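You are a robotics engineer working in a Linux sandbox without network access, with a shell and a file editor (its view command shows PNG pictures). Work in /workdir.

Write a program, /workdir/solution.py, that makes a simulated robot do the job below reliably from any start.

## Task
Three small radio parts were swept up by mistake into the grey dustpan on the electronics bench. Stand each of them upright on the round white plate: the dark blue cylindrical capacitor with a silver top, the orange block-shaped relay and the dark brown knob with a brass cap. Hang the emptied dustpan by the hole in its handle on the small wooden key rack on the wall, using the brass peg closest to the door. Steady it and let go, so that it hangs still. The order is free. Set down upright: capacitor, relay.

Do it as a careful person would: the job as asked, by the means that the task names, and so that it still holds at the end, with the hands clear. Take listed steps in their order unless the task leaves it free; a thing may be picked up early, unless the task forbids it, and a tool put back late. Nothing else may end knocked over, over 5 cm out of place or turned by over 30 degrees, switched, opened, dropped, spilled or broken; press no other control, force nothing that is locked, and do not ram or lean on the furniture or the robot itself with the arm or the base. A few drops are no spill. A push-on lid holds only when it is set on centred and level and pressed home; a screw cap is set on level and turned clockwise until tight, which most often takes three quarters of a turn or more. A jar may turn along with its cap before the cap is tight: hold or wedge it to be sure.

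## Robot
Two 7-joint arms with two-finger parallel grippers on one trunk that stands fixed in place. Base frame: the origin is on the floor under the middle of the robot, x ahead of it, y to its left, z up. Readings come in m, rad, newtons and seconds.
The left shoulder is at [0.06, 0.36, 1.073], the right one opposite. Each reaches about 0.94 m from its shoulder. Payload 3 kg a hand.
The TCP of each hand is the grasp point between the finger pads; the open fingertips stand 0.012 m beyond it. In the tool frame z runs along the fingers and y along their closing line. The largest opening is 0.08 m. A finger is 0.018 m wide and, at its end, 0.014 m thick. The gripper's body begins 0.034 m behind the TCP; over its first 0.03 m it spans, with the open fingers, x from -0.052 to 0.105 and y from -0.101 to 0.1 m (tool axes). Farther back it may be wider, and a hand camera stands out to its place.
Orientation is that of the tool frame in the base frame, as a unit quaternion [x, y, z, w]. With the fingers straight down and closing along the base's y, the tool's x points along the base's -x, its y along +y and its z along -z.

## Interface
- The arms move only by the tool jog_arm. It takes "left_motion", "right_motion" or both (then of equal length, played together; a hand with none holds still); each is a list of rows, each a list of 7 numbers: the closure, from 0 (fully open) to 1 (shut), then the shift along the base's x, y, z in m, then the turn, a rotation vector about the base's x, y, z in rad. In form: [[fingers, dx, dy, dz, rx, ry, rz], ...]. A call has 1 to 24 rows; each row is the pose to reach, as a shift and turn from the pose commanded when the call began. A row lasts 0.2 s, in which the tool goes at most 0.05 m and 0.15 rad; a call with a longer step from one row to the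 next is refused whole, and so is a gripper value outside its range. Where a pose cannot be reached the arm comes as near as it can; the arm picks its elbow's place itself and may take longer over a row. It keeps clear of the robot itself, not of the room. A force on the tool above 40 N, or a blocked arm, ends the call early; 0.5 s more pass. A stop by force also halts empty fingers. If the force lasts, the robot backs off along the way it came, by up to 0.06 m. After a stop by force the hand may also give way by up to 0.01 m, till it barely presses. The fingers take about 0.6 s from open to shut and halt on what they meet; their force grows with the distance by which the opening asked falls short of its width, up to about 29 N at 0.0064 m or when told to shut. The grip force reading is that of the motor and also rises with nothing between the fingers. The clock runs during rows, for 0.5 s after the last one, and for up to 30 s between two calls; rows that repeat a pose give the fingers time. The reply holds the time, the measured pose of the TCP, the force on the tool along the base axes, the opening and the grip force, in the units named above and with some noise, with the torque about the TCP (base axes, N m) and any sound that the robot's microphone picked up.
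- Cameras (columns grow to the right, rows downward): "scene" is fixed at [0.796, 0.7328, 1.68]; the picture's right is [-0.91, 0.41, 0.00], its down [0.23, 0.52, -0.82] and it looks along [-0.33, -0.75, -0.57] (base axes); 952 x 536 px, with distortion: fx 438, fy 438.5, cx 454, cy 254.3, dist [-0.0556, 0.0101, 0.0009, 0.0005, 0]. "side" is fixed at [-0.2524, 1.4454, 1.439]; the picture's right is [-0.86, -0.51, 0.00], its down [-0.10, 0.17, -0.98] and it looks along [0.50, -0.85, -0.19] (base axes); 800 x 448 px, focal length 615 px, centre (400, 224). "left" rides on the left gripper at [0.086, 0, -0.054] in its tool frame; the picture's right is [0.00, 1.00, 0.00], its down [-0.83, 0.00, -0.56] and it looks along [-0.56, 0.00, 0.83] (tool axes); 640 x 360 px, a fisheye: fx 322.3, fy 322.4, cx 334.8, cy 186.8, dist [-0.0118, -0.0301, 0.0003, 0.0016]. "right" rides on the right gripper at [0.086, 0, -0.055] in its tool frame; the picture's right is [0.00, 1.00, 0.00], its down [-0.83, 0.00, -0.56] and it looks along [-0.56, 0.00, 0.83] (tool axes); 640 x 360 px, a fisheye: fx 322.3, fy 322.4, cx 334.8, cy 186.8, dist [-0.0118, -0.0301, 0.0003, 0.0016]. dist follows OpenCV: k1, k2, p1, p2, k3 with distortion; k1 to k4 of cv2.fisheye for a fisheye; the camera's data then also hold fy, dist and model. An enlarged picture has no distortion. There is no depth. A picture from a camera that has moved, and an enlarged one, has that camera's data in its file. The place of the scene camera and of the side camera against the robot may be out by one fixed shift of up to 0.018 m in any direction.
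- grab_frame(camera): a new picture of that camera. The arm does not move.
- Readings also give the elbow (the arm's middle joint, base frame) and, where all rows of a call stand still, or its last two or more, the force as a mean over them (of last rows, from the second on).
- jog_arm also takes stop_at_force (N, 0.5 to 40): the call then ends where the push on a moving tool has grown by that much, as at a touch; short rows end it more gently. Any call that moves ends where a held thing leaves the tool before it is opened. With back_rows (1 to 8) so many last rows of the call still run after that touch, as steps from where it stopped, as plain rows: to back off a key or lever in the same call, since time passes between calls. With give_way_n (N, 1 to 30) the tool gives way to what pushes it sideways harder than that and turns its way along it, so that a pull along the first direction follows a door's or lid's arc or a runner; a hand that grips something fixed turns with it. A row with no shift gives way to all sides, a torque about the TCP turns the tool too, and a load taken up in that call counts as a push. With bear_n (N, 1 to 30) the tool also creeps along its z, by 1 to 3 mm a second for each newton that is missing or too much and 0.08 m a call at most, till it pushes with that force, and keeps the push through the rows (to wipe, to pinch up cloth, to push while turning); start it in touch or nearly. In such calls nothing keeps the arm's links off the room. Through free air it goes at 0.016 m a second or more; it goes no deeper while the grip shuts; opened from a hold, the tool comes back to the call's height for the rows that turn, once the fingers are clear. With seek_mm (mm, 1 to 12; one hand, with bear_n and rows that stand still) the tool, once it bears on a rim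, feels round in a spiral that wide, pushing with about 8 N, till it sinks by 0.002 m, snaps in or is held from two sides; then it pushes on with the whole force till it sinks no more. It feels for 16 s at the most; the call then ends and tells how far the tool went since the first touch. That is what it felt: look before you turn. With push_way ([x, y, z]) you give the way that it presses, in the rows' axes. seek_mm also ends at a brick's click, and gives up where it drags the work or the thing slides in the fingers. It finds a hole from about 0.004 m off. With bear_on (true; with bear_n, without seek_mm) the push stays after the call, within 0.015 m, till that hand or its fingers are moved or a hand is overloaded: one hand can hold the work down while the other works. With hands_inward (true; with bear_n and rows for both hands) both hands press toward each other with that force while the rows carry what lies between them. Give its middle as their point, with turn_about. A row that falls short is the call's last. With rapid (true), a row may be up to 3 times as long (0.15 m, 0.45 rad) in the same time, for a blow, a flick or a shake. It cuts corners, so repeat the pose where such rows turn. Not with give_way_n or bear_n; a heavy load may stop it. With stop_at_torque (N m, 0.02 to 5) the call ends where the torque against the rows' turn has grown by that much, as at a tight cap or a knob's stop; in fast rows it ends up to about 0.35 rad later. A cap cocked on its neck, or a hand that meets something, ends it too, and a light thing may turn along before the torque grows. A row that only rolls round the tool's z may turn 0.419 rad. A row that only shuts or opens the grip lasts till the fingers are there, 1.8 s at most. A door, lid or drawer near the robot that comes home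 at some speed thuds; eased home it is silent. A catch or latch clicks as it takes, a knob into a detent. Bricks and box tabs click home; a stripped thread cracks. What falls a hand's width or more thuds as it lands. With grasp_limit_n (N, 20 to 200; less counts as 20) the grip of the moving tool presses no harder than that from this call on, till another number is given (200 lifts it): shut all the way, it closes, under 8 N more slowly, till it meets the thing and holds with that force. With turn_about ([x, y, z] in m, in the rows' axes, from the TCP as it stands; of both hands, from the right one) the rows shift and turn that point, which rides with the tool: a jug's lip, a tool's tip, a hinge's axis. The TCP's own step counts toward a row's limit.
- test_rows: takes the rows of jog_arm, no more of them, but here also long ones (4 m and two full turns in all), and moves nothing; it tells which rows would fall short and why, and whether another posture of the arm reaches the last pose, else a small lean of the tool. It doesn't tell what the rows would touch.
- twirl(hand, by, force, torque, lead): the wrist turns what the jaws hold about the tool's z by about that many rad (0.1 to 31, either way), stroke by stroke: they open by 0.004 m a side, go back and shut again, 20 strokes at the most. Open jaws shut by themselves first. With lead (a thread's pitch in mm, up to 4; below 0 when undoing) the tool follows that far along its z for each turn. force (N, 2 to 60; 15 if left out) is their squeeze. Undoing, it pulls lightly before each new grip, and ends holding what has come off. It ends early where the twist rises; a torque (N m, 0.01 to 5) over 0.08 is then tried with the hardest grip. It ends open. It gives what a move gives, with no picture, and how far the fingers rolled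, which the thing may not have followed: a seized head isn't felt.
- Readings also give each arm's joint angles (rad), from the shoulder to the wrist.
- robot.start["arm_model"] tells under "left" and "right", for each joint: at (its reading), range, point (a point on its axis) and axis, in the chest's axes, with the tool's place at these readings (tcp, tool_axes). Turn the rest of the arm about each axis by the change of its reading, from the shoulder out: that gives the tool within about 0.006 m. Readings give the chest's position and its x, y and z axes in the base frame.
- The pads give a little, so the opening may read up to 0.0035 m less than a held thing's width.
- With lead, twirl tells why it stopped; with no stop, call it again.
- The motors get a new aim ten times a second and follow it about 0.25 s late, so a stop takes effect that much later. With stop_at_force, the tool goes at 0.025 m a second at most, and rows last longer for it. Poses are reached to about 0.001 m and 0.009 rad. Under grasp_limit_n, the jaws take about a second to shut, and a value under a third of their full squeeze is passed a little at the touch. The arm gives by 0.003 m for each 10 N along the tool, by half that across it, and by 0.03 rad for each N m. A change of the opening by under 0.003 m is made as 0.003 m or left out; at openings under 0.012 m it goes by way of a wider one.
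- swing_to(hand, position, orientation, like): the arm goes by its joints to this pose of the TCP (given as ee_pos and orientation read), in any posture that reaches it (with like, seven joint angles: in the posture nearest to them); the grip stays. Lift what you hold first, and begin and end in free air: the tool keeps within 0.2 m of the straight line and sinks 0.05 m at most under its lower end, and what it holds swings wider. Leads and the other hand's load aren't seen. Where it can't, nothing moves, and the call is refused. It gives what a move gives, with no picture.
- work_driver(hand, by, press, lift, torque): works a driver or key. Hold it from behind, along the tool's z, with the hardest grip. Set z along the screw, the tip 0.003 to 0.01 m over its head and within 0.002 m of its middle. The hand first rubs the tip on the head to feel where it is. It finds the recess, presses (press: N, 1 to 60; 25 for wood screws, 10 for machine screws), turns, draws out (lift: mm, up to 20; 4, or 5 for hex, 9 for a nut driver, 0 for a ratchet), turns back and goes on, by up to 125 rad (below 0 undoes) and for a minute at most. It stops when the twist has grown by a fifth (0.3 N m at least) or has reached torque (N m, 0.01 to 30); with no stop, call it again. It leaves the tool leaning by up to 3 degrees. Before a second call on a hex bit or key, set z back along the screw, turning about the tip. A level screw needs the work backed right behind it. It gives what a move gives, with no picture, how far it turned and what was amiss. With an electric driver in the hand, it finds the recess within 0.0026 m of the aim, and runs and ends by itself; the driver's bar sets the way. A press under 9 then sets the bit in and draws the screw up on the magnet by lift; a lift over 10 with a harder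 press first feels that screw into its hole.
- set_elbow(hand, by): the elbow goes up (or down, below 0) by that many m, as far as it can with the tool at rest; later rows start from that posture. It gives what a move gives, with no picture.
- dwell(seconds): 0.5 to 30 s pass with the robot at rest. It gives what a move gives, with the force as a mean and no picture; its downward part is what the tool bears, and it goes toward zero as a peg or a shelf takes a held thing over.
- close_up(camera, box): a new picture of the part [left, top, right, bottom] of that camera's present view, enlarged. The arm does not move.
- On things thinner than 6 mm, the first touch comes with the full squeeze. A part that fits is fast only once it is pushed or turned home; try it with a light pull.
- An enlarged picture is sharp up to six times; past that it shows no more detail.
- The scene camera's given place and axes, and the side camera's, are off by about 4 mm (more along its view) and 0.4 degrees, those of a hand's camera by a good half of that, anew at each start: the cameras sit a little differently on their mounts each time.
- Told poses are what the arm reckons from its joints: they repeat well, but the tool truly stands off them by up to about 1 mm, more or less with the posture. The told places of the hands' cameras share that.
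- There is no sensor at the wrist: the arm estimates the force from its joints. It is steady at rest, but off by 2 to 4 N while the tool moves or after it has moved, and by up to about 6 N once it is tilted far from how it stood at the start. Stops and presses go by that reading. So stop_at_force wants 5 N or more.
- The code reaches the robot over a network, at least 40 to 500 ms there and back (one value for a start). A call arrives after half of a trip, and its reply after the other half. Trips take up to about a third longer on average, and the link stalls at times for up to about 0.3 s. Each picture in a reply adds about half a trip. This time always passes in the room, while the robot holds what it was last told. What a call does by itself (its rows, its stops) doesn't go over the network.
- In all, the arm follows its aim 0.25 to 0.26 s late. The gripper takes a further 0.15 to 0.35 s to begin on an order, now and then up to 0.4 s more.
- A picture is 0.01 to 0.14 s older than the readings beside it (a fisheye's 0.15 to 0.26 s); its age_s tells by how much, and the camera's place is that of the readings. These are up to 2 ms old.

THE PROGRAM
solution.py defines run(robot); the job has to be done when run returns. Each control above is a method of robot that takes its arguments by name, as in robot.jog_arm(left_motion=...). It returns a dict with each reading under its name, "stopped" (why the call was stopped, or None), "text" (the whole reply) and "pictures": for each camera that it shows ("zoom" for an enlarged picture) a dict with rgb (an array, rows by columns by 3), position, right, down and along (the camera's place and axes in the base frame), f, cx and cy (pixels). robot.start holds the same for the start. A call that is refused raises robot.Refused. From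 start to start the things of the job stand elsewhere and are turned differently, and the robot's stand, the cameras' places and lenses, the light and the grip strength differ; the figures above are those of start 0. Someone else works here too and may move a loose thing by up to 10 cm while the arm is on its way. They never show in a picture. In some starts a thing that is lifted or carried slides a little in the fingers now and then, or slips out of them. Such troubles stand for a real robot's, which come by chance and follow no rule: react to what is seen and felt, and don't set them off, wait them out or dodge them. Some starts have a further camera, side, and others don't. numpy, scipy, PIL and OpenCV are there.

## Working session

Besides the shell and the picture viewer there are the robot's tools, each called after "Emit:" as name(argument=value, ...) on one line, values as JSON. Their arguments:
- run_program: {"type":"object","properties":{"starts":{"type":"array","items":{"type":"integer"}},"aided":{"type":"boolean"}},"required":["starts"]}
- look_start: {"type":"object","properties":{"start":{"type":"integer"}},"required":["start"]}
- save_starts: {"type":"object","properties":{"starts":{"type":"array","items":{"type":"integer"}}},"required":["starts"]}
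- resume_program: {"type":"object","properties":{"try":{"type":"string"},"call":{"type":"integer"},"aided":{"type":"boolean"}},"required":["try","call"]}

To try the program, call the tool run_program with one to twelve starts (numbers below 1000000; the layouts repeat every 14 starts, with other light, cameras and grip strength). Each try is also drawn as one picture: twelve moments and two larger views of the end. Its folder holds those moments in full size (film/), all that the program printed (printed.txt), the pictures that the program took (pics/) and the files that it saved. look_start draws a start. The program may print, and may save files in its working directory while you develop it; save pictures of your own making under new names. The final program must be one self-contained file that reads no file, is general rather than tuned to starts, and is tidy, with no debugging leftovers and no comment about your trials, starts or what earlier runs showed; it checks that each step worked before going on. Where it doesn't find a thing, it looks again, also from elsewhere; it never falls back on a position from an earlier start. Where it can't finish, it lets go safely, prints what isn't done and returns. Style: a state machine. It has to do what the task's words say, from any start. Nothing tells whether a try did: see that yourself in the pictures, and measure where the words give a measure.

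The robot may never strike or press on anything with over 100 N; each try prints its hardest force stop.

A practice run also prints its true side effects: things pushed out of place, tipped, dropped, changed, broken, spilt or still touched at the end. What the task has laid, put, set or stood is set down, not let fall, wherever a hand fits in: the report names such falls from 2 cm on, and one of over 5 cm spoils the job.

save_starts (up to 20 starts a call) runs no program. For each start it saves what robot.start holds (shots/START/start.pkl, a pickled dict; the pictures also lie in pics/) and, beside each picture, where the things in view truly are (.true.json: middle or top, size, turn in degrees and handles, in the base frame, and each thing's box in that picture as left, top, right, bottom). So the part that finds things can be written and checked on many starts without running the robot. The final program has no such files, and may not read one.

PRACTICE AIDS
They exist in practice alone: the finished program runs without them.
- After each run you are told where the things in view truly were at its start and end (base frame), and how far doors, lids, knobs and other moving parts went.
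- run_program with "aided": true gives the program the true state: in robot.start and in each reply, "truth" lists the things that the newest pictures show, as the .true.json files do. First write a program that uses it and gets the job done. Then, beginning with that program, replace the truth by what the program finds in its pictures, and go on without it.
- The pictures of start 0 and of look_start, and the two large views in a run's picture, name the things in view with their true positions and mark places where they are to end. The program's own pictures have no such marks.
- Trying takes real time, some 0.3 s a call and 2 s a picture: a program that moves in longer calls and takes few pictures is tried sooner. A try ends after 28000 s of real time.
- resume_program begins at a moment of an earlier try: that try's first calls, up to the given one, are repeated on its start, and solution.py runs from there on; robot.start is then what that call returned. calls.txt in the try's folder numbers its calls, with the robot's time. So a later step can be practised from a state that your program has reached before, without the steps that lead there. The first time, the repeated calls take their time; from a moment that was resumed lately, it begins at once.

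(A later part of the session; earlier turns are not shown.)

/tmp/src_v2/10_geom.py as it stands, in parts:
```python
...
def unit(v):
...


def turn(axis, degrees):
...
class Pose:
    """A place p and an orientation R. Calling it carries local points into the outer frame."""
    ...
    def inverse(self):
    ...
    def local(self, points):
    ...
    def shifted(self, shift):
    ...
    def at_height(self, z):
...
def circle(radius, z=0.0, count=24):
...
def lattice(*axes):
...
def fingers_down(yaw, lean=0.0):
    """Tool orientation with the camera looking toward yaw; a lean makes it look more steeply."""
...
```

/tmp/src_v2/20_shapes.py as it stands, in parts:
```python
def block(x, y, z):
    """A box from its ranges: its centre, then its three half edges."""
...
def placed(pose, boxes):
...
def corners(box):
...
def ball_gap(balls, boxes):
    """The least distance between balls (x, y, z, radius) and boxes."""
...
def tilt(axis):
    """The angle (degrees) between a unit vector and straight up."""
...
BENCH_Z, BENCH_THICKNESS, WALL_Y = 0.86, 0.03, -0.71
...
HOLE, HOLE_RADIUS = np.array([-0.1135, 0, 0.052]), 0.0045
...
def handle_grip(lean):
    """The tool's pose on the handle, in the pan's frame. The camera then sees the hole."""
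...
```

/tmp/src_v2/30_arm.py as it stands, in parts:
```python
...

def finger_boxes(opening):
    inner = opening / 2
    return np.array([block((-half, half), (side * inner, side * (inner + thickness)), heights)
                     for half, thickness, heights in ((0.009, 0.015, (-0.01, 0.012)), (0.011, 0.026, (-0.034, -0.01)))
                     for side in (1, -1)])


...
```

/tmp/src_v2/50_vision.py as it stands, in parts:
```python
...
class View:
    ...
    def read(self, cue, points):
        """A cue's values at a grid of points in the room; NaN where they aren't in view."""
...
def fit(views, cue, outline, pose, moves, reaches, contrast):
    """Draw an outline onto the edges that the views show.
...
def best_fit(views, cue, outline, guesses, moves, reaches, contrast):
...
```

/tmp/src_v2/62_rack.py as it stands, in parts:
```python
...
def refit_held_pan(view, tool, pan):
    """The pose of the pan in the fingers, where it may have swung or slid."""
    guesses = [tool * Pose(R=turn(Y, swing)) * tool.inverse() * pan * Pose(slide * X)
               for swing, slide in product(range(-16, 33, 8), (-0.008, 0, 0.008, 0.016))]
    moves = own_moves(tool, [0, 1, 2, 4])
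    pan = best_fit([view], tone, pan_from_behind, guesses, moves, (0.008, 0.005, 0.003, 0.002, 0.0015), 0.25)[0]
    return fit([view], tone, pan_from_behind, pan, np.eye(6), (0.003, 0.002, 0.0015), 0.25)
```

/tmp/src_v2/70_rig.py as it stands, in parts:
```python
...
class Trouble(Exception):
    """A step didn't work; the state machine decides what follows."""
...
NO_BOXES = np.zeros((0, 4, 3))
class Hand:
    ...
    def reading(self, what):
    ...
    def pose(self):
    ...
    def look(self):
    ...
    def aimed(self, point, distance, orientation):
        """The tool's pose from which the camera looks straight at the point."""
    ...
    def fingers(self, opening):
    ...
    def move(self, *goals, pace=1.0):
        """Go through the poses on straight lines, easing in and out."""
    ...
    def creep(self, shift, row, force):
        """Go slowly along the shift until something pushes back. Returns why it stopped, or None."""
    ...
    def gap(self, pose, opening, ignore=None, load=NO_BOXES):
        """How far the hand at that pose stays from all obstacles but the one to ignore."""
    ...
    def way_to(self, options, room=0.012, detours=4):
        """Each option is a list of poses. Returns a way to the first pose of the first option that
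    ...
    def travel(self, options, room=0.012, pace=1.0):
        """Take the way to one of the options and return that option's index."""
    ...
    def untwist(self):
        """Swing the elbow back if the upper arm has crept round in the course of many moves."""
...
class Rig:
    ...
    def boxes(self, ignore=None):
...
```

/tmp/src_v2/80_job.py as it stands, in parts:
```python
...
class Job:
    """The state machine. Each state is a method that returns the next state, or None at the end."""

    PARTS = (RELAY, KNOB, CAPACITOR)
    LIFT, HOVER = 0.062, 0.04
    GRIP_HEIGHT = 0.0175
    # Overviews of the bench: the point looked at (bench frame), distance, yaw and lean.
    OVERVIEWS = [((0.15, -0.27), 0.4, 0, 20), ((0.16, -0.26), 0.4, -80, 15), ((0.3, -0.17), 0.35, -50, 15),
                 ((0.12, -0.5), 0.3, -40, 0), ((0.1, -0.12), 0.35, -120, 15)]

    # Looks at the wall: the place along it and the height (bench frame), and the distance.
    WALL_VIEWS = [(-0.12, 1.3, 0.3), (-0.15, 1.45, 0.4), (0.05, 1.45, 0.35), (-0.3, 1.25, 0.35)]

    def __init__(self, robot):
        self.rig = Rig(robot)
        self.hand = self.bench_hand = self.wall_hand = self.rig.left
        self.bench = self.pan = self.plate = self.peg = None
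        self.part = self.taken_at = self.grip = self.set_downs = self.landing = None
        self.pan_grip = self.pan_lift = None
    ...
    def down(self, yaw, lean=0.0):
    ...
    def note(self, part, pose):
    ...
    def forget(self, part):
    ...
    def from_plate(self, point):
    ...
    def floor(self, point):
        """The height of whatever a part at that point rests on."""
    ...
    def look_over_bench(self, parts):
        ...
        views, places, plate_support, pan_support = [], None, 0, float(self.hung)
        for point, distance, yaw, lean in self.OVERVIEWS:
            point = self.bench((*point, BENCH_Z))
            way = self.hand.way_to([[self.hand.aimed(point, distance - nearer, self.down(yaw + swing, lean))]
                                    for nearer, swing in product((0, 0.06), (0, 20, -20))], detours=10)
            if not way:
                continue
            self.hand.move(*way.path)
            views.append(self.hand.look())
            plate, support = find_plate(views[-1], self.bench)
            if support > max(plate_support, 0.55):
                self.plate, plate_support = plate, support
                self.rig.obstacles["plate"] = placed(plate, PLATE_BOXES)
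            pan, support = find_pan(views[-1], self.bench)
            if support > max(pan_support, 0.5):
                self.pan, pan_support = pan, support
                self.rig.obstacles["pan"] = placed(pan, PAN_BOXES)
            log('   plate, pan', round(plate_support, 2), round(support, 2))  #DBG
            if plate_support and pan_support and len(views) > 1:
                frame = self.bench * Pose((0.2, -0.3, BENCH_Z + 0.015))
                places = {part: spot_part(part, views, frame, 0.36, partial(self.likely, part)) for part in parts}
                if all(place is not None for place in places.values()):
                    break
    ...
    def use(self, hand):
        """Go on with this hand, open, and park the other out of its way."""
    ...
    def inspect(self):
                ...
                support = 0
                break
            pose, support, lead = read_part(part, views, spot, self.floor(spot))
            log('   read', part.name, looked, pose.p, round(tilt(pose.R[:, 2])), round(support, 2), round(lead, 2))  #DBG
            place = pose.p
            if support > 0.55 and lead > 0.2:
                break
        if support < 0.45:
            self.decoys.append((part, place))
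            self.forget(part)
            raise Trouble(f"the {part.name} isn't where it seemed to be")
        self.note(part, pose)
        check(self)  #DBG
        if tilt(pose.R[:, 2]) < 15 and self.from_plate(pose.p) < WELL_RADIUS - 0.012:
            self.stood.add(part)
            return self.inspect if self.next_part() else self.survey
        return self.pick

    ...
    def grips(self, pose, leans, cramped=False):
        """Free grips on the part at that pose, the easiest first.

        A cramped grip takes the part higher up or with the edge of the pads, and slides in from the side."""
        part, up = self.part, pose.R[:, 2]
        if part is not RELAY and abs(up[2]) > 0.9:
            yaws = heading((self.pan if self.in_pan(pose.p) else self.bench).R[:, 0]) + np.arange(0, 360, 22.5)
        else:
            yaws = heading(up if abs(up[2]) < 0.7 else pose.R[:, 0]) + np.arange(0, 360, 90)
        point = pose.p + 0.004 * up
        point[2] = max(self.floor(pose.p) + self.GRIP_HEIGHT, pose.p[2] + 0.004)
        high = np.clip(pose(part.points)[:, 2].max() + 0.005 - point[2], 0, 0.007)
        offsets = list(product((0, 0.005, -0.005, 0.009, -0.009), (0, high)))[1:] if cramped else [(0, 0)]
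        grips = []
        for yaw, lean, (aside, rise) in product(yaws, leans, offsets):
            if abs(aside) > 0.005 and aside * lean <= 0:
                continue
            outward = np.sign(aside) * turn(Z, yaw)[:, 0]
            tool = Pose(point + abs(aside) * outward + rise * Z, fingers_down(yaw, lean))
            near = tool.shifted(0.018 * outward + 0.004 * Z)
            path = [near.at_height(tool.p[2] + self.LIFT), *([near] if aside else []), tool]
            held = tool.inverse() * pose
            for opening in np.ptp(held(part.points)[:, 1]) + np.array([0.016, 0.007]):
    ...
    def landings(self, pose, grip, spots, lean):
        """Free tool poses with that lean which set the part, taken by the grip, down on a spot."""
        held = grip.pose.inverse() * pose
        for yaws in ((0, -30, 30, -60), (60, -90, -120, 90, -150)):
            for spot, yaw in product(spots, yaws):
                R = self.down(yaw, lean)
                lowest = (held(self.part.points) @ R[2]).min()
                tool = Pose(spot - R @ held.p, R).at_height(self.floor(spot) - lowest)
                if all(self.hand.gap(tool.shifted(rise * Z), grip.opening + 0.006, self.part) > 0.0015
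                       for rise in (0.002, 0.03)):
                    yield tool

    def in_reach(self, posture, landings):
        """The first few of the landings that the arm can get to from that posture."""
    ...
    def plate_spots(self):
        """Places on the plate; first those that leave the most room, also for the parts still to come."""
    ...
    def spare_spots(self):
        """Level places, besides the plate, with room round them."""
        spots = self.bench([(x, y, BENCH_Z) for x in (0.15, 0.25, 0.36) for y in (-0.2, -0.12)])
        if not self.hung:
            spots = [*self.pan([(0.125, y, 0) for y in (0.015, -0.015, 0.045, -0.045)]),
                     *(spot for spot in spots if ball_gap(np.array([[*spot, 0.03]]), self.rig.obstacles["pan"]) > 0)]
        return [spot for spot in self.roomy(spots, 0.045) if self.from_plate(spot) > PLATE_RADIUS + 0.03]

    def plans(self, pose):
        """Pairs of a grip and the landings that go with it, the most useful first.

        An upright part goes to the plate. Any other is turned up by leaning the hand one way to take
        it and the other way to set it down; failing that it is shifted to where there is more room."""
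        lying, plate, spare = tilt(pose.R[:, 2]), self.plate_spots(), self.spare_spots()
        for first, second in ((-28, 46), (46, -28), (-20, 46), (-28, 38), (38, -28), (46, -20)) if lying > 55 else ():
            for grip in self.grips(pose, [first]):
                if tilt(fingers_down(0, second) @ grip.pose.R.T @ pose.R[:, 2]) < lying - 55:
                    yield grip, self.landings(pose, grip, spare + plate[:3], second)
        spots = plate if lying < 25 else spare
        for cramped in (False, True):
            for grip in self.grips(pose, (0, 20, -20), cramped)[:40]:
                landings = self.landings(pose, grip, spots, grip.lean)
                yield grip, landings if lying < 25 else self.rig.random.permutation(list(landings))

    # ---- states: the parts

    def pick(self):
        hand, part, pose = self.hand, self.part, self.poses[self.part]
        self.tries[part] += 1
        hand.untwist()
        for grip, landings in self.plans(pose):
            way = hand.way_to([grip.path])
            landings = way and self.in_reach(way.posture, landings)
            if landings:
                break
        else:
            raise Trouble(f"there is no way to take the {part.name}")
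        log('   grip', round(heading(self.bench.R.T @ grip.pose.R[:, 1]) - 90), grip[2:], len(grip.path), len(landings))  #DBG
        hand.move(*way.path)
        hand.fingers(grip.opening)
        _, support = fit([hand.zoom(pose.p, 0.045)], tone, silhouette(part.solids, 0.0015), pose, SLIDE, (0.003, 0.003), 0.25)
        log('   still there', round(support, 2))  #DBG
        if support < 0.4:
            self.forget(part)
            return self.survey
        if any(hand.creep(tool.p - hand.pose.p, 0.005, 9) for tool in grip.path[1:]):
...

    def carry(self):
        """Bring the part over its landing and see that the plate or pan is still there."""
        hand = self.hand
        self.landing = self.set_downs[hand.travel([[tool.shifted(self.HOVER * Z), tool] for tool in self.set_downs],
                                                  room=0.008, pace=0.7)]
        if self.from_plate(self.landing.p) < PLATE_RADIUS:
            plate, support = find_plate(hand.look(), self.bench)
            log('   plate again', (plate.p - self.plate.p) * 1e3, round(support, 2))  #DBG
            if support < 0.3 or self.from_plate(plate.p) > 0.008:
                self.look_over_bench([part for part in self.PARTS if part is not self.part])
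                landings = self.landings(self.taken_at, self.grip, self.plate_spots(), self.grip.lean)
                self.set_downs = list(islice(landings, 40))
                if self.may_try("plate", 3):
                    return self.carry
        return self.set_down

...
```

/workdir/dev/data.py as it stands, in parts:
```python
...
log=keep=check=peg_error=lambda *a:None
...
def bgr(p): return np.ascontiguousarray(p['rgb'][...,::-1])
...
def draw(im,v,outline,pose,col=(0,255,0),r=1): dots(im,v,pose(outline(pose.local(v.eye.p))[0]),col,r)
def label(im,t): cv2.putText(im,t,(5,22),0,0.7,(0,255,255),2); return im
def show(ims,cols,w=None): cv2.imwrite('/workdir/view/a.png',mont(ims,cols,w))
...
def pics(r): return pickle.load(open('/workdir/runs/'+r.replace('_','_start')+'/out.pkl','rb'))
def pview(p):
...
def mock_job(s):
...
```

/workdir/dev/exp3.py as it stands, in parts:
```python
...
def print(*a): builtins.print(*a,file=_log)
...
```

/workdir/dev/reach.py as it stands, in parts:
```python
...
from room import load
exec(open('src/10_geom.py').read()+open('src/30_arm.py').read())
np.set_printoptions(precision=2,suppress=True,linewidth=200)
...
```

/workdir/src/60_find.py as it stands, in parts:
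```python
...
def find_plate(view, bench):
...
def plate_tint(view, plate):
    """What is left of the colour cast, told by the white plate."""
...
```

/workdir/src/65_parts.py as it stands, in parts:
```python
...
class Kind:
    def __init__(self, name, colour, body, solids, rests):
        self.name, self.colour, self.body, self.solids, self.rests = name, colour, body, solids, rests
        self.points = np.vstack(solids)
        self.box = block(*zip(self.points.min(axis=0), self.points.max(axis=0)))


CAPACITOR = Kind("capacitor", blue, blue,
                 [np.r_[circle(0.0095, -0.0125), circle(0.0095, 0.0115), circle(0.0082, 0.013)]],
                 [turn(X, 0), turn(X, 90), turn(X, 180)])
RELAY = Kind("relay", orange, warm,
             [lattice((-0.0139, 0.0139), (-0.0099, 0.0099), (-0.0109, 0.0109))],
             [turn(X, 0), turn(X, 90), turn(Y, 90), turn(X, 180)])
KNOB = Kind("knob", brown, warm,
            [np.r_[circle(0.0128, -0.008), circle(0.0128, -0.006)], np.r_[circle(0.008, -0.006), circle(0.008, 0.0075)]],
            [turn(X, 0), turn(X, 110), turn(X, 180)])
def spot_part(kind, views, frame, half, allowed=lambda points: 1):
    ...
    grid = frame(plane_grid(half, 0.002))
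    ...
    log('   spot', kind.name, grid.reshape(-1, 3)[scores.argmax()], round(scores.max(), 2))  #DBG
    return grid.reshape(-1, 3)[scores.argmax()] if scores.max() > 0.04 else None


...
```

View /workdir/start0/pics/000_scene.png

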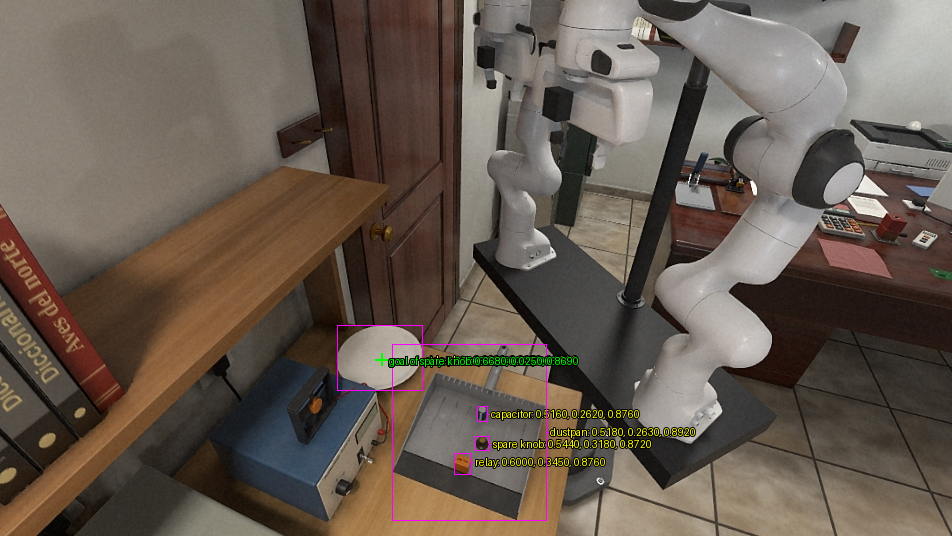

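```bash
cd /workdir && for s in 20 21 22 23 25 26 28 29 30 31; do echo "== $s"; grep -v "way \|  pic \|spot \|check " runs/013_start$s/log.txt | grep -B4 "TROUBLE the \(fingers\|dustpan\|left\|right\)" | cut -c1-150; done
```

```text
== 20
   still there 0.84
   width 0.0281
      moved relay [0.634, 0.304, 0.875] 143.0 0
   STOP call 13 stopped in row 6 (left hand): the held thing left the tool; the comman
TROUBLE the left hand was stopped: stopped in row 6 (left hand): the held thing left the tool; the commanded pose is now the measured one
--
   grip 0 (np.float64(0.03499993437667788), np.float64(0.0054999999999998765), 0) 2 8
   still there 0.87
      moved capacitor [0.627, 0.165, 0.876] 135.0 0
   width 0.0
TROUBLE the fingers missed the capacitor
== 21
== 22
   grip -23 (np.float64(0.04139443312933567), np.float64(0.0054999999999998765), 0) 2 8
   still there 0.89
      moved spare knob [0.526, 0.398, 0.872] 137.0 0
   width 0.0
TROUBLE the fingers missed the knob
--
      moved dustpan [0.636, -0.224, 1.188] 135.0 78
   peg [-0.7 -1.7  0.8] 0.74
STATE thread None 299.5 16 call 140
   held [-0.317  3.138 -0.379] [-46.851  -0.838  41.997] 0.49
TROUBLE the dustpan isn't to be seen in the fingers
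== 23
== 25
   grip -22 (np.float64(0.041384760768557835), np.float64(0.0054999999999998765), 0) 2 8
   still there 0.86
      moved spare knob [0.467, 0.375, 0.872] 136.0 0
   width 0.0
TROUBLE the fingers missed the knob
--
      moved capacitor [0.445, 0.261, 0.938] 136.0 1
STATE carry capacitor 133.9 8 call 65
      moved capacitor [0.456, 0.247, 0.876] 136.0 0
   STOP call 66 stopped in row 5 (left hand): the held thing left the tool; the comman
TROUBLE the left hand was stopped: stopped in row 5 (left hand): the held thing left the tool; the commanded pose is now the measured one
--
   lift 2 pan again [-2.264 -0.653  0.     0.     0.     5.286] 0.94
   width 0.022 40.0
      moved dustpan [0.434, 0.25, 0.892] 45.0 0
   STOP call 115 stopped in row 8 (right hand): the held thing left the tool; the comma
TROUBLE the right hand was stopped: stopped in row 8 (right hand): the held thing left the tool; the commanded pose is now the measured one
--
   lift 1 pan again [-2.929 -0.486  0.     0.     0.     5.412] 0.93
   width 0.022 40.3
      moved dustpan [0.423, 0.238, 0.892] 45.0 0
   STOP call 133 stopped in row 9 (right hand): the held thing left the tool; the comma
TROUBLE the right hand was stopped: stopped in row 9 (right hand): the held thing left the tool; the commanded pose is now the measured one
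== 26
   grip -2 (np.float64(0.04671782148091071), np.float64(0.0054999999999998765), 0) 2 8
   still there 0.82
   width 0.0281
   STOP call 13 stopped in row 5 (left hand): the held thing left the tool; the comman
TROUBLE the left hand was stopped: stopped in row 5 (left hand): the held thing left the tool; the commanded pose is now the measured one
== 28
== 29
      moved dustpan [0.601, -0.187, 1.187] 134.0 77
   peg [-0.6 -3.   0.5] 0.86
STATE thread None 212.9 11 call 94
   held [-0.137  3.097 -0.213] [-47.035  -0.657  41.486] 0.5
TROUBLE the dustpan isn't to be seen in the fingers
--
      moved dustpan [0.602, -0.187, 1.187] 134.0 77
   peg [-0.3 -3.   0.6] 0.92
STATE thread None 225.6 12 call 102
   held [-0.15   3.446 -0.287] [-47.313  -0.533  41.269] 0.48
TROUBLE the dustpan isn't to be seen in the fingers
== 30
   grip -23 (np.float64(0.041417870866166315), np.float64(0.0054999999999998765), 0) 2 8
   still there 0.84
      moved spare knob [0.522, 0.394, 0.872] 134.0 0
   width 0.0
TROUBLE the fingers missed the knob
== 31
```

```bash
cd /workdir && for s in 20 21 22 23 25 26 28 29 30 31; do echo -n "$s: "; grep "held \[" runs/013_start$s/log.txt | awk '{print $NF}' | tr '\n' ' '; echo -n " hung: "; grep "hung \[" runs/013_start$s/log.txt | awk '{print $NF}' | tr '\n' ' '; echo -n " peg: "; grep "  peg \[" runs/013_start$s/log.txt | awk '{print $NF}' | tr '\n' ' '; grep "hole \[" runs/013_start$s/log.txt | head -1; done; cat > dev/t18.py <<'E'
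from data import *
ims=[]
for r in ('013_29','013_22'):
    P=[p for p in pics(r) if p['state'].startswith('thread')]
    for p in (P[0],P[-1]):
        v=pview(p); t=Pose(*p['tool']); pan,s=refit_held_pan(v,t,t*handle_grip(12).inverse()); im=bgr(p); draw(im,v,pan_from_behind,pan,r=0.6); ims.append(label(im,f'{s:.2f}'))
show(ims,2,900)
E
cd dev; python t18.py
```

```text
20: 0.72 0.74 0.71 0.68  hung: 0.89 0.9  peg: 0.88 0.9 0.94    hole [  0.219   0.259 -24.882] [ 0.6 -1.  -0.8]
21: 0.64 0.73 0.72 0.67  hung: 0.88 0.89  peg: 0.9 0.88 0.93    hole [ -0.233  -0.152 -24.354] [ 1.  -3.2  0.2]
22: 0.74 0.7 0.49 0.63 0.51 0.64  hung: 0.84 0.84  peg: 0.86 0.86 0.74 0.91 0.75    hole [ -1.499   0.974 -32.073] [-0.1 -0.1 -1.8]
23: 0.77 0.76 0.77 0.69  hung: 0.88 0.88  peg: 0.9 0.88 0.93    hole [ -0.673  -0.14  -24.588] [ 0.4 -0.8 -2. ]
25: 0.69 0.75 0.78 0.69  hung: 0.93 0.92  peg: 0.87 0.93 0.91    hole [ -0.329  -0.339 -25.476] [-3.6  4.7 -0.3]
26: 0.68 0.69 0.7 0.59  hung: 0.87 0.88  peg: 0.8 0.92 0.85    hole [ -0.624  -0.324 -24.593] [-2.1  0.4  0.3]
28: 0.75 0.74 0.7 0.66  hung: 0.89 0.88  peg: 0.93 0.92 0.91    hole [ -0.094  -0.683 -25.273] [-3.   1.1 -4.9]
29: 0.72 0.7 0.5 0.68 0.48 0.69 0.68 0.65  hung: 0.92 0.92  peg: 0.84 0.9 0.86 0.93 0.92 0.94 0.88    hole [  0.319  -0.384 -25.318] [ 0.5  0.9 -5.5]
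30: 0.71 0.74 0.73 0.68  hung: 0.89 0.9  peg: 0.88 0.94 0.96    hole [  0.914   1.099 -25.025] [ 0.2  0.1 -0.2]
31: 0.74 0.76 0.76 0.69  hung: 0.91 0.9  peg: 0.89 0.93 0.95    hole [ -0.937   0.178 -25.303] [-2.3  0.2 -1.9]
```

View /workdir/view/a.png

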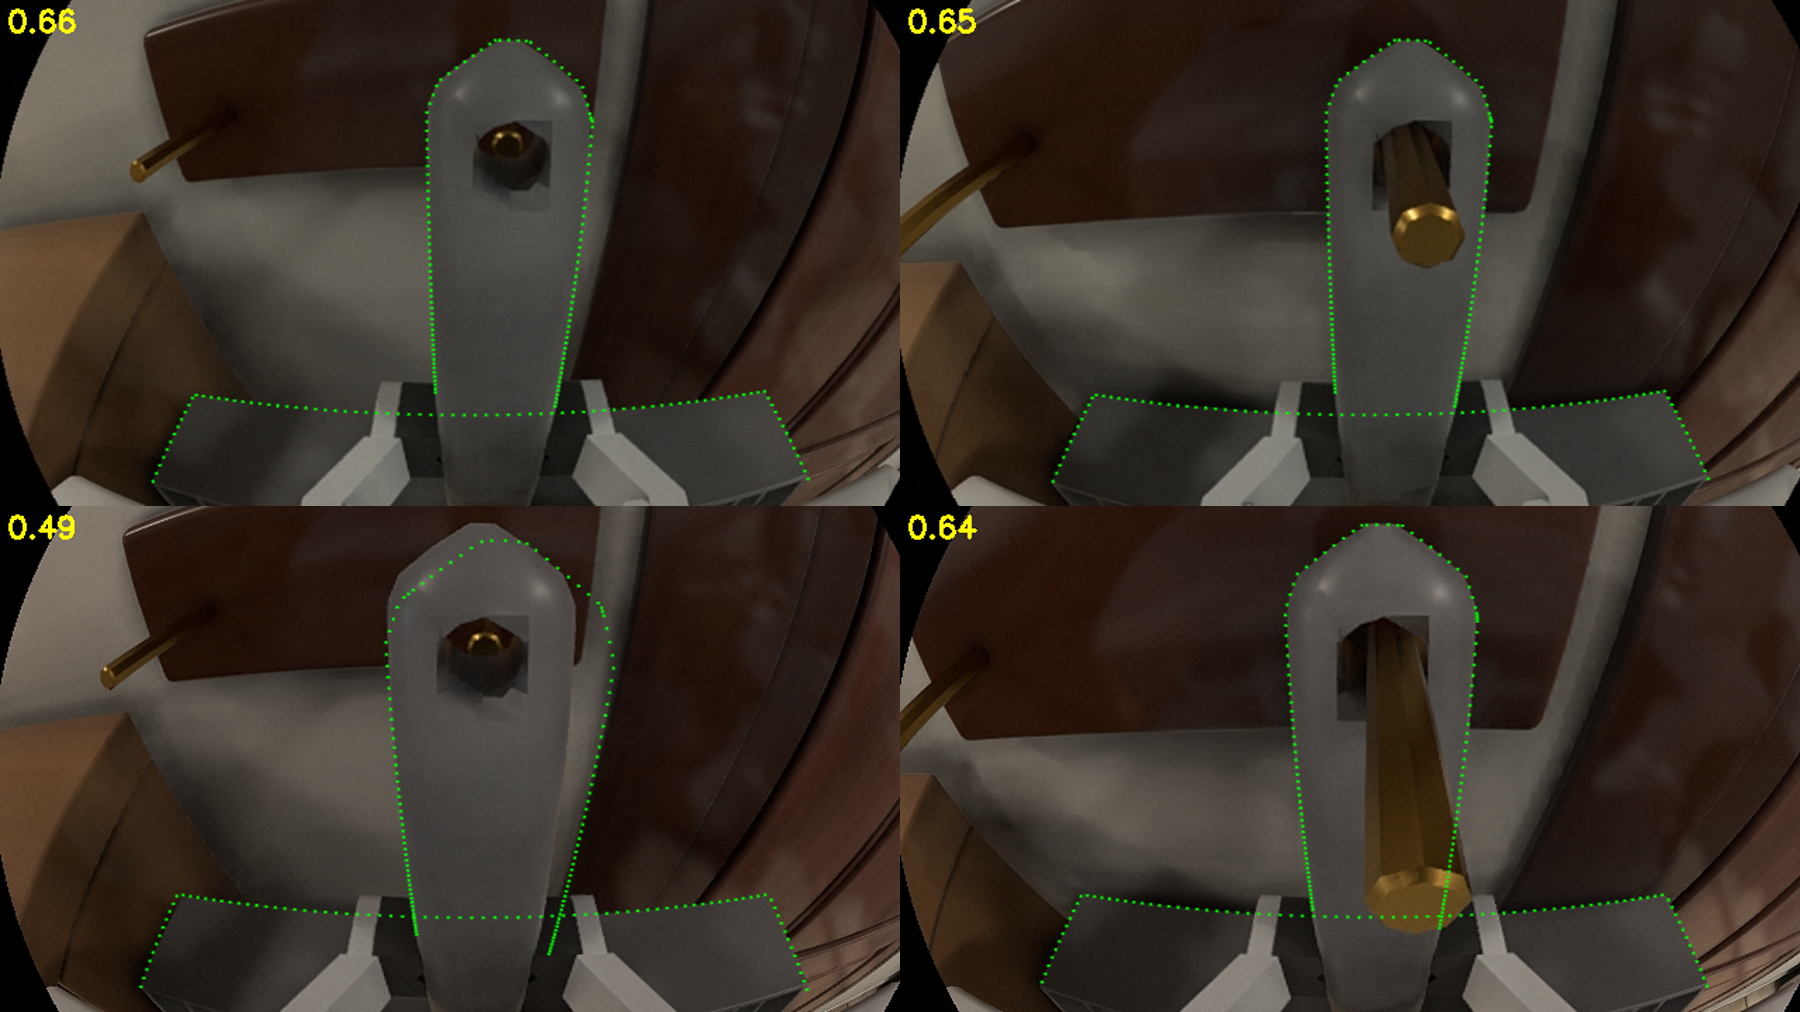

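```bash
cd /workdir && cat > dev/ed.py <<'E'
def sub(f,a,b):
    f='/workdir/src/'+f; s=open(f).read(); assert s.count(a)==1,(f,s.count(a),a); open(f,'w').write(s.replace(a,b))
def span(f,a,z,b):
    f='/workdir/src/'+f; s=open(f).read(); assert s.count(a)==1,(f,s.count(a),a); i=s.index(a); k=s.index(z,i); open(f,'w').write(s[:i]+b+s[k:])
E
cd dev && python - <<'E'
from ed import *
sub('62_rack.py','''    pan = best_fit([view], tone, pan_from_behind, guesses, moves, (0.008, 0.005, 0.003, 0.002, 0.0015), 0.25)[0]
''','''    guesses += [fit([view], tone, pan_from_behind, guess, moves, (0.008, 0.005), 0.25)[0] for guess in guesses]
    pan = best_fit([view], tone, pan_from_behind, guesses, moves, (0.003, 0.002, 0.0015), 0.25)[0]
''')
E
cat > t19.py <<'E'
from data import *
for r in ('013_29','013_22','013_26'):
    g=handle_grip(12); o=[]
    for p in pics(r):
        if p['state'].split()[:1] in (['thread'],['aim'],['carry_pan']) and p['rgb'].shape[0]==360:
            v=pview(p); t=Pose(*p['tool']); pan,s=refit_held_pan(v,t,t*g.inverse()); g=pan.inverse()*t; o.append(f'{s:.2f}{np.round(t.local(pan(HOLE))*1e3,1)}')
    print(r,*o)
E
python t19.py; grep -n "resume\|call" exp3.py | head; cat ../runs/013_start27/calls.txt | sed -n 218,226p | cut -c1-150
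```

```text
013_29 0.72[67.1  0.  -0.4] 0.70[67.1 -0.1 -2.5] 0.66[67.1  0.1 -2.1] 0.69[67.2 -0.1 -2.1] 0.67[67.  -0.  -2.1] 0.69[67.2 -0.1 -2.4] 0.68[67.4 -0.  -2. ] 0.65[67.2 -0.1 -1.6]
013_22 0.74[66.8 -0.5 -4.1] 0.70[67.  -0.1 -4.8] 0.67[67.1 -0.2 -4.8] 0.63[67.1 -0.7 -4.9] 0.69[66.7 -0.1 -4.3] 0.64[66.7 -0.2 -4.3]
013_26 0.68[65.5  1.   9.4] 0.69[66.2  1.   5.2] 0.70[65.7  0.6  6.2] 0.59[65.8  0.9  5.8]
218 543.8 s jog_arm
219 544.1 s close_up
220 547.7 s jog_arm
221 550.0 s jog_arm
222 552.2 s jog_arm
223 554.6 s jog_arm
224 556.4 s dwell
225 557.8 s jog_arm
226 559.1 s jog_arm
```

```bash
cd /workdir/dev && python - <<'E'
from ed import *
J='80_job.py'
sub(J,'''    # Overviews of the bench: the point''','''    # Leans of the hand, to take a part and to set it down, that turn it up; the widest swing first.
    SWINGS = [pair[::order] for pair in ((-30, 50), (-23, 50), (-30, 43), (-23, 43), (-30, 36), (-12, 50))
              for order in (1, -1)]
    # Overviews of the bench: the point''')
sub(J,'((0.16, -0.26), 0.4, -80, 15)','((0.16, -0.26), 0.38, -80, -5)')
sub(J,'''((0.1, -0.12), 0.35, -120, 15)]

''','''((0.1, -0.12), 0.35, -120, 0)]
''')
sub(J,'''            views.append(self.hand.look())
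            plate, support = find_plate(views[-1], self.bench)
            if support > max(plate_support, 0.55):
''','''            views.append(self.hand.look())
            plate, support = find_plate(views[-1], self.bench)
            if support > max(plate_support, 0.55):
                if self.plate is None:
                    self.hand.cast += plate_tint(views[-1], plate)
                    views = [self.hand.look()]
''')
span(J,'''        point = pose.p + 0.004 * up
''','''        grips = []
''','''        point = pose.p + (self.GRIP_HEIGHT + part.points[:, 2].min()) * up
        point[2] = max(self.floor(pose.p) + self.GRIP_HEIGHT, pose.p[2] + 0.004)
        high = 0 if part.rolls(pose) else np.clip(pose(part.points)[:, 2].max() + 0.005 - point[2], 0, 0.007)
        offsets = list(product((0, 0.005, -0.005, 0.009, -0.009), sorted({0, high})))[1:] if cramped else [(0, 0)]
''')
sub(J,'''                lowest = (held(self.part.points) @ R[2]).min()
''','''                lowest = (np.vstack([held(self.part.points), corners(finger_boxes(0)[0])]) @ R[2]).min()
''')
sub(J,'''for x in (0.15, 0.25, 0.36) for y in (-0.2, -0.12)''','''for x in (0.15, 0.25, 0.37, 0.43) for y in (-0.19, -0.13)''')
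sub(J,'''[(0.125, y, 0) for y in (0.015, -0.015, 0.045, -0.045)]''','''[(0.145, y, 0) for y in (0, 0.03, -0.03, 0.06)]''')
span(J,'''    def plans(self, pose):''','''    # ---- states: the parts''','''    def turning_grips(self, pose):
        """Grips on a toppled part, each with another lean in which the hand holds it far more upright."""
        lying = tilt(pose.R[:, 2])
        for first, second in self.SWINGS if lying > 55 else ():
            for grip in self.grips(pose, [first]):
                if tilt(fingers_down(0, second) @ grip.pose.R.T @ pose.R[:, 2]) < lying - 55:
                    yield grip, second

    def turning_places(self, held, landings):
        """Those of the landings from which the part can be turned up next."""
        for tool in self.rig.random.permutation(list(landings)):
            if any(self.hand.way_to([grip.path], detours=0) for grip, _ in islice(self.turning_grips(tool * held), 2)):
                yield tool

    def plans(self, pose):
        """Pairs of a grip and the landings that go with it, the most useful first.

        An upright part goes to the plate. Any other is turned up by leaning the hand one way to take
        it and the other way to set it down; where there is no room for that, it is shifted first."""
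        upright, plate, spare = tilt(pose.R[:, 2]) < 25, self.plate_spots(), self.spare_spots()
        for grip, lean in self.turning_grips(pose):
            yield grip, self.landings(pose, grip, spare, lean)
        for cramped in (False, True):
            for grip in self.grips(pose, (0, 20, -20), cramped)[:40]:
                landings = self.landings(pose, grip, plate if upright else spare, grip.lean)
                yield grip, landings if upright else self.turning_places(grip.pose.inverse() * pose, landings)

    def drags(self, pose):
        """Paths on which the shut fingers come down on top of the part and draw it out into the open."""
        part, points = self.part, pose(self.part.points)
        top = points[points[:, 2] > points[:, 2].max() - 0.001].mean(axis=0)

        def room(way):
            return sum(ball_gap(np.array([[*(top + far * way), 0]]), self.rig.boxes(part))
                       for far in np.linspace(0, self.DRAG, 10))

        way = max(np.outer((1, -1), unit(pose.R[:, 2] * (1, 1, 0))) if part.rolls(pose) else circle(1), key=room)
        offsets = sorted(lattice((0, 0.004, -0.004, 0.007, -0.007), (0, 0.005, -0.005, 0.01, -0.01), [0]), key=np.linalg.norm)
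        for ahead, offset, yaw in product((0, 0.005, 0.009), offsets, (0, -90, -45, 45, 90, -135, 180)):
            R = self.pan.R @ fingers_down(yaw)
            tool = Pose(top + ahead * way + R @ offset + FINGER_TIP * Z, R)
            path = [tool.shifted(self.LIFT * Z), tool, tool.shifted(self.DRAG * way)]
            if all(self.hand.gap(step, 0, part) > 0.001 for step in (tool, tool.shifted(0.02 * Z), path[-1])):
                yield path

''')
sub(J,'LIFT, HOVER = 0.062, 0.04','LIFT, HOVER, DRAG = 0.062, 0.04, 0.04')
sub(J,'''            raise Trouble(f"there is no way to take the {part.name}")
''','''            return self.drag
''')
sub(J,'''    def carry(self):''','''    def drag(self):
        """Slide a part that can't be gripped where it is, under a light press of the fingertips."""
        hand, part = self.hand, self.part
        paths = list(islice(self.drags(self.poses[part]), 12))
        if not paths:
            raise Trouble(f"there is no way to get at the {part.name}")
        above, start, end = paths[hand.travel(paths)]
        hand.fingers(0)
        if hand.creep(start.p - above.p + 0.006 * Z, 0.005, 9) or not hand.creep(-0.012 * Z, 0.001, 5):
            raise Trouble(f"the fingertips missed the {part.name}")
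        log('   press', (hand.pose.p - start.p) * 1e3, hand.reading('wrist_force'))  #DBG
        hand.creep(end.p - start.p, 0.003, 12)
        log('   dragged', (hand.pose.p - end.p) * 1e3, hand.reading('wrist_force'))  #DBG
        hand.move(hand.pose.shifted(self.LIFT * Z), pace=0.3)
        return self.survey

    def carry(self):''')
sub(J,'''            self.decoys.append((part, place))
''','''            self.decoys.append((part, self.poses[part].p))
''')
sub('65_parts.py','''        self.box = block(*zip(self.points.min(axis=0), self.points.max(axis=0)))
''','''        self.box = block(*zip(self.points.min(axis=0), self.points.max(axis=0)))

    def rolls(self, pose):
        """Whether it is round and, at that pose, lies on its side."""
        return self is not RELAY and abs(pose.R[2, 2]) < 0.7
''')
sub('65_parts.py','scores.max() > 0.04','scores.max() > 0.03')
sub('30_arm.py','''

def finger_boxes(opening):''','''FINGER_TIP = 0.012


def finger_boxes(opening):''')
sub('30_arm.py','(0.009, 0.015, (-0.01, 0.012))','(0.009, 0.015, (-0.01, FINGER_TIP))')
E
cat > t12.py <<'E'
from data import *
def do_part(j,part):
    h=j.hand; j.part=part; pose=j.poses[part]; t0=time.time()
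    h.travel([[h.aimed(pose.p,f,j.down(y,l))] for y in (-80,-110,-50,-20,10,40) for f,l in ((0.18,0),(0.15,0),(0.2,-20))])
    h.untwist()
    for n,(grip,landings) in enumerate(j.plans(pose)):
        way=h.way_to([grip.path]); landings=way and j.in_reach(way.posture,landings)
        if landings: break
    else:
        paths=list(islice(j.drags(pose),12))
        if not paths: raise Trouble('no drag')
        a,b,c=paths[h.travel(paths)]; j.note(part,pose.shifted(c.p-b.p)); return f'drag {np.round(j.pan.R.T@(c.p-b.p)*1e3)[:2]} off {np.round(j.pan.R.T@(b.p-pose.p)*1e3)[:2]} {time.time()-t0:.0f}s'
    h.move(*way.path); h.fingers(0.02); j.forget(part); h.load=placed(grip.pose.inverse()*pose,part.box)
    L=landings[h.travel([[t.shifted(j.HOVER*Z),t] for t in landings],room=0.008)]
    P=L*grip.pose.inverse()*pose; t=tilt(P.R[:,2]); rest=0 if t<35 else 110 if part is KNOB else 90
    if t>1: P=Pose(P.p,turn(np.cross(Z,P.R[:,2]),rest-t)@P.R)
    P=P.at_height(j.floor(P.p)-(part.points@P.R[2]).min())
    j.note(part,P); h.load=NO_BOXES; h.fingers(0.08)
    return f'#{n} lean {grip.lean}>{tilt(-L.R[:,2]):.0f} p{len(grip.path)} at {np.round(j.bench.local(P.p)[:2],2)} tilt {t:.0f} {time.time()-t0:.0f}s'
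if __name__=='__main__':
  for s in (0,3,4,10,12,13):
    j,T=mock_job(s); j.use(j.bench_hand); h=j.hand
    for pt,d,y,l in j.OVERVIEWS[:2]: print(h.travel([[h.aimed(j.bench((*pt,BENCH_Z)),d-n,j.down(y+w,l))] for n,w in product((0,.06),(0,20,-20))]),end=' ')
    print(s,*[do_part(j,p) for p in j.PARTS],sep=' | ')
E
cat > t13.py <<'E'
from t12 import *
from multiprocessing import Pool
def case(a):
    s,k,x,y,rest,yaw=a
    j,T=mock_job(s); j.use(j.bench_hand); h=j.hand; part=j.PARTS[k]
    for pt,d,yy,l in j.OVERVIEWS[:1]: h.travel([[h.aimed(j.bench((*pt,BENCH_Z)),d,j.down(yy,l))]])
    for o,sp in zip([p for p in j.PARTS if p is not part],Pose(j.plate.p,j.bench.R@turn(Z,120))(circle(0.04,-0.002,3))): j.note(o,Pose(sp))
    R=j.pan.R@turn(Z,yaw)@part.rests[rest]; p=j.pan((x,y,0)); p[2]=j.floor(p)-(part.points@R[2]).min(); j.note(part,Pose(p,R)); o=[]
    try:
        for i in range(6):
            o.append(do_part(j,part))
            if j.from_plate(j.poses[part].p)<0.05 and tilt(j.poses[part].R[:,2])<5: break
    except Trouble as e: o.append('FAIL '+str(e))
    return a,' | '.join(o)
if __name__=='__main__':
    s=int(sys.argv[1])
    C=[(s,k,x,y,0,0) for k in (2,) for x,y in ((0.017,-0.06),(0.021,-0.107),(0.013,-0.109),(0.03,-0.137),(0.02,0))]+[(s,1,0.02,-0.1,0,0),(s,1,0.1,0,1,0),(s,1,0.1,0,2,0),(s,2,0.1,0,2,0),(s,0,0.1,0,2,30)]
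    C+=[(s,k,x,y,1,yaw) for k in (0,2) for x,y,yaw in ((0.1,-0.06,90),(0.03,-0.06,40),(0.06,-0.1,180),(-0.01,-0.24,50),(0.05,-0.15,130))]+[(s,2,0.016,-0.089,1,-90),(s,2,0.016,-0.108,1,-90),(s,2,0.013,-0.07,1,0)]
    for a,r in Pool(os.cpu_count()).imap(case,C): print(a[1:],r,flush=True)
E
export OMP_NUM_THREADS=1; python t12.py; timeout 500 python t13.py 0
```

```text
0 0 0 | #0 lean 0>0 p2 at [ 0.07 -0.43] tilt 0 0s | #0 lean 0>0 p2 at [ 0.13 -0.48] tilt 0 0s | #0 lean 0>0 p2 at [ 0.06 -0.49] tilt 0 0s
0 0 3 | #0 lean 0>0 p2 at [ 0.13 -0.49] tilt 0 1s | #0 lean 0>0 p2 at [ 0.07 -0.47] tilt 0 1s | #0 lean 0>0 p2 at [ 0.05 -0.52] tilt 0 1s
0 1 4 | #48 lean -20>20 p3 at [ 0.1  -0.49] tilt 0 7s | #0 lean 0>0 p2 at [ 0.05 -0.44] tilt 0 1s | #0 lean 0>0 p2 at [ 0.09 -0.45] tilt 0 1s
0 0 10 | #0 lean 0>0 p2 at [ 0.14 -0.5 ] tilt 0 1s | #0 lean 0>0 p2 at [ 0.06 -0.52] tilt 0 1s | #0 lean 0>0 p2 at [ 0.09 -0.46] tilt 0 0s
0 0 12 | #0 lean 0>0 p2 at [ 0.09 -0.41] tilt 0 1s | #0 lean 0>0 p2 at [ 0.15 -0.46] tilt 0 0s | #0 lean 0>0 p2 at [ 0.08 -0.47] tilt 0 0s
0 0 13 | #0 lean 0>0 p2 at [ 0.1  -0.41] tilt 0 0s | #0 lean 0>0 p2 at [ 0.15 -0.46] tilt 0 0s | #0 lean 0>0 p2 at [ 0.09 -0.47] tilt 0 0s
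(2, 0.017, -0.06, 0, 0) #0 lean 20>20 p3 at [ 0.13 -0.46] tilt 0 1s
(2, 0.021, -0.107, 0, 0) #0 lean 20>20 p3 at [ 0.13 -0.46] tilt 0 1s
(2, 0.013, -0.109, 0, 0) drag [35. 20.] off [15.  9.] 1s | drag [40. -0.] off [ 0. -0.] 1s | #0 lean 0>0 p2 at [ 0.13 -0.47] tilt 0 1s
(2, 0.03, -0.137, 0, 0) drag [ 28. -28.] off [  4. -14.] 1s | #1 lean 0>0 p2 at [ 0.13 -0.47] tilt 0 0s
(2, 0.02, 0, 0, 0) #0 lean 20>20 p3 at [ 0.13 -0.46] tilt 0 1s
(1, 0.02, -0.1, 0, 0) drag [40. -0.] off [ 7. 10.] 1s | #0 lean 0>0 p2 at [ 0.13 -0.47] tilt 0 0s
(1, 0.1, 0, 1, 0) #0 lean 0>0 p2 at [ 0.37 -0.19] tilt 110 2s | #0 lean -30>50 p2 at [ 0.26 -0.19] tilt 30 0s | #0 lean 0>0 p2 at [ 0.13 -0.44] tilt 0 1s
(1, 0.1, 0, 2, 0) #0 lean -30>50 p2 at [ 0.26 -0.19] tilt 100 0s | #4 lean 43>30 p2 at [ 0.26 -0.19] tilt 37 2s | #0 lean -30>50 p2 at [ 0.26 -0.13] tilt 30 1s | #0 lean 0>0 p2 at [ 0.13 -0.46] tilt 0 1s
(2, 0.1, 0, 2, 0) #0 lean -30>50 p2 at [ 0.26 -0.19] tilt 100 0s | #4 lean 43>30 p2 at [ 0.26 -0.22] tilt 17 2s | #0 lean 0>0 p2 at [ 0.13 -0.47] tilt 0 1s
(0, 0.1, 0, 2, 30) #0 lean -30>50 p2 at [ 0.26 -0.19] tilt 10 0s | #0 lean 0>0 p2 at [ 0.13 -0.47] tilt 0 1s
(0, 0.1, -0.06, 1, 90) #0 lean 0>0 p2 at [ 0.37 -0.13] tilt 90 2s | #0 lean -30>50 p2 at [ 0.26 -0.19] tilt 10 0s | #0 lean 0>0 p2 at [ 0.13 -0.44] tilt 0 1s
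(0, 0.03, -0.06, 1, 40) drag [ 28. -28.] off [0. 0.] 0s | drag [ 39. -10.] off [0. 0.] 0s | drag [39. 10.] off [-3.  3.] 0s | #0 lean -20>20 p3 at [ 0.43 -0.13] tilt 90 1s | #0 lean -30>50 p2 at [ 0.26 -0.19] tilt 10 0s | #0 lean 0>0 p2 at [ 0.13 -0.44] tilt 0 1s
(0, 0.06, -0.1, 1, 180) #0 lean -12>50 p2 at [ 0.26 -0.19] tilt 28 0s | #0 lean 0>0 p2 at [ 0.13 -0.44] tilt 0 1s
(0, -0.01, -0.24, 1, 50) #0 lean 0>0 p3 at [ 0.26 -0.16] tilt 90 5s | #0 lean -30>50 p2 at [ 0.26 -0.19] tilt 10 1s | #0 lean 0>0 p2 at [ 0.13 -0.47] tilt 0 0s
(0, 0.05, -0.15, 1, 130) drag [ 28. -28.] off [0. 0.] 0s | FAIL no drag
(2, 0.1, -0.06, 1, 90) #0 lean 0>0 p2 at [ 0.37 -0.13] tilt 90 2s | #0 lean -30>50 p2 at [ 0.26 -0.19] tilt 10 0s | #0 lean 0>0 p2 at [ 0.13 -0.47] tilt 0 1s
(2, 0.03, -0.06, 1, 40) drag [ 26. -31.] off [-0.  0.] 0s | drag [-26.  31.] off [-0.  0.] 0s | drag [ 26. -31.] off [-0.  0.] 0s | drag [-26.  31.] off [-0.  0.] 0s | drag [ 26. -31.] off [-0.  0.] 0s | drag [-26.  31.] off [-0.  0.] 0s
(2, 0.06, -0.1, 1, 180) #0 lean -12>50 p2 at [ 0.26 -0.19] tilt 28 0s | #0 lean 0>0 p2 at [ 0.13 -0.47] tilt 0 1s
(2, -0.01, -0.24, 1, 50) #0 lean 0>0 p3 at [ 0.26 -0.19] tilt 90 7s | #0 lean 43>30 p2 at [ 0.26 -0.22] tilt 17 0s | #0 lean 0>0 p2 at [ 0.13 -0.47] tilt 0 1s
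(2, 0.05, -0.15, 1, 130) FAIL no drag
(2, 0.016, -0.089, 1, -90) drag [40.  0.] off [12.  0.] 1s | drag [40. -0.] off [0. 0.] 0s | #0 lean 0>0 p2 at [ 0.37 -0.19] tilt 90 2s | #0 lean -30>50 p2 at [ 0.26 -0.19] tilt 10 0s | #0 lean 0>0 p2 at [ 0.13 -0.47] tilt 0 1s
(2, 0.016, -0.108, 1, -90) FAIL no drag
(2, 0.013, -0.07, 1, 0) FAIL no drag
```

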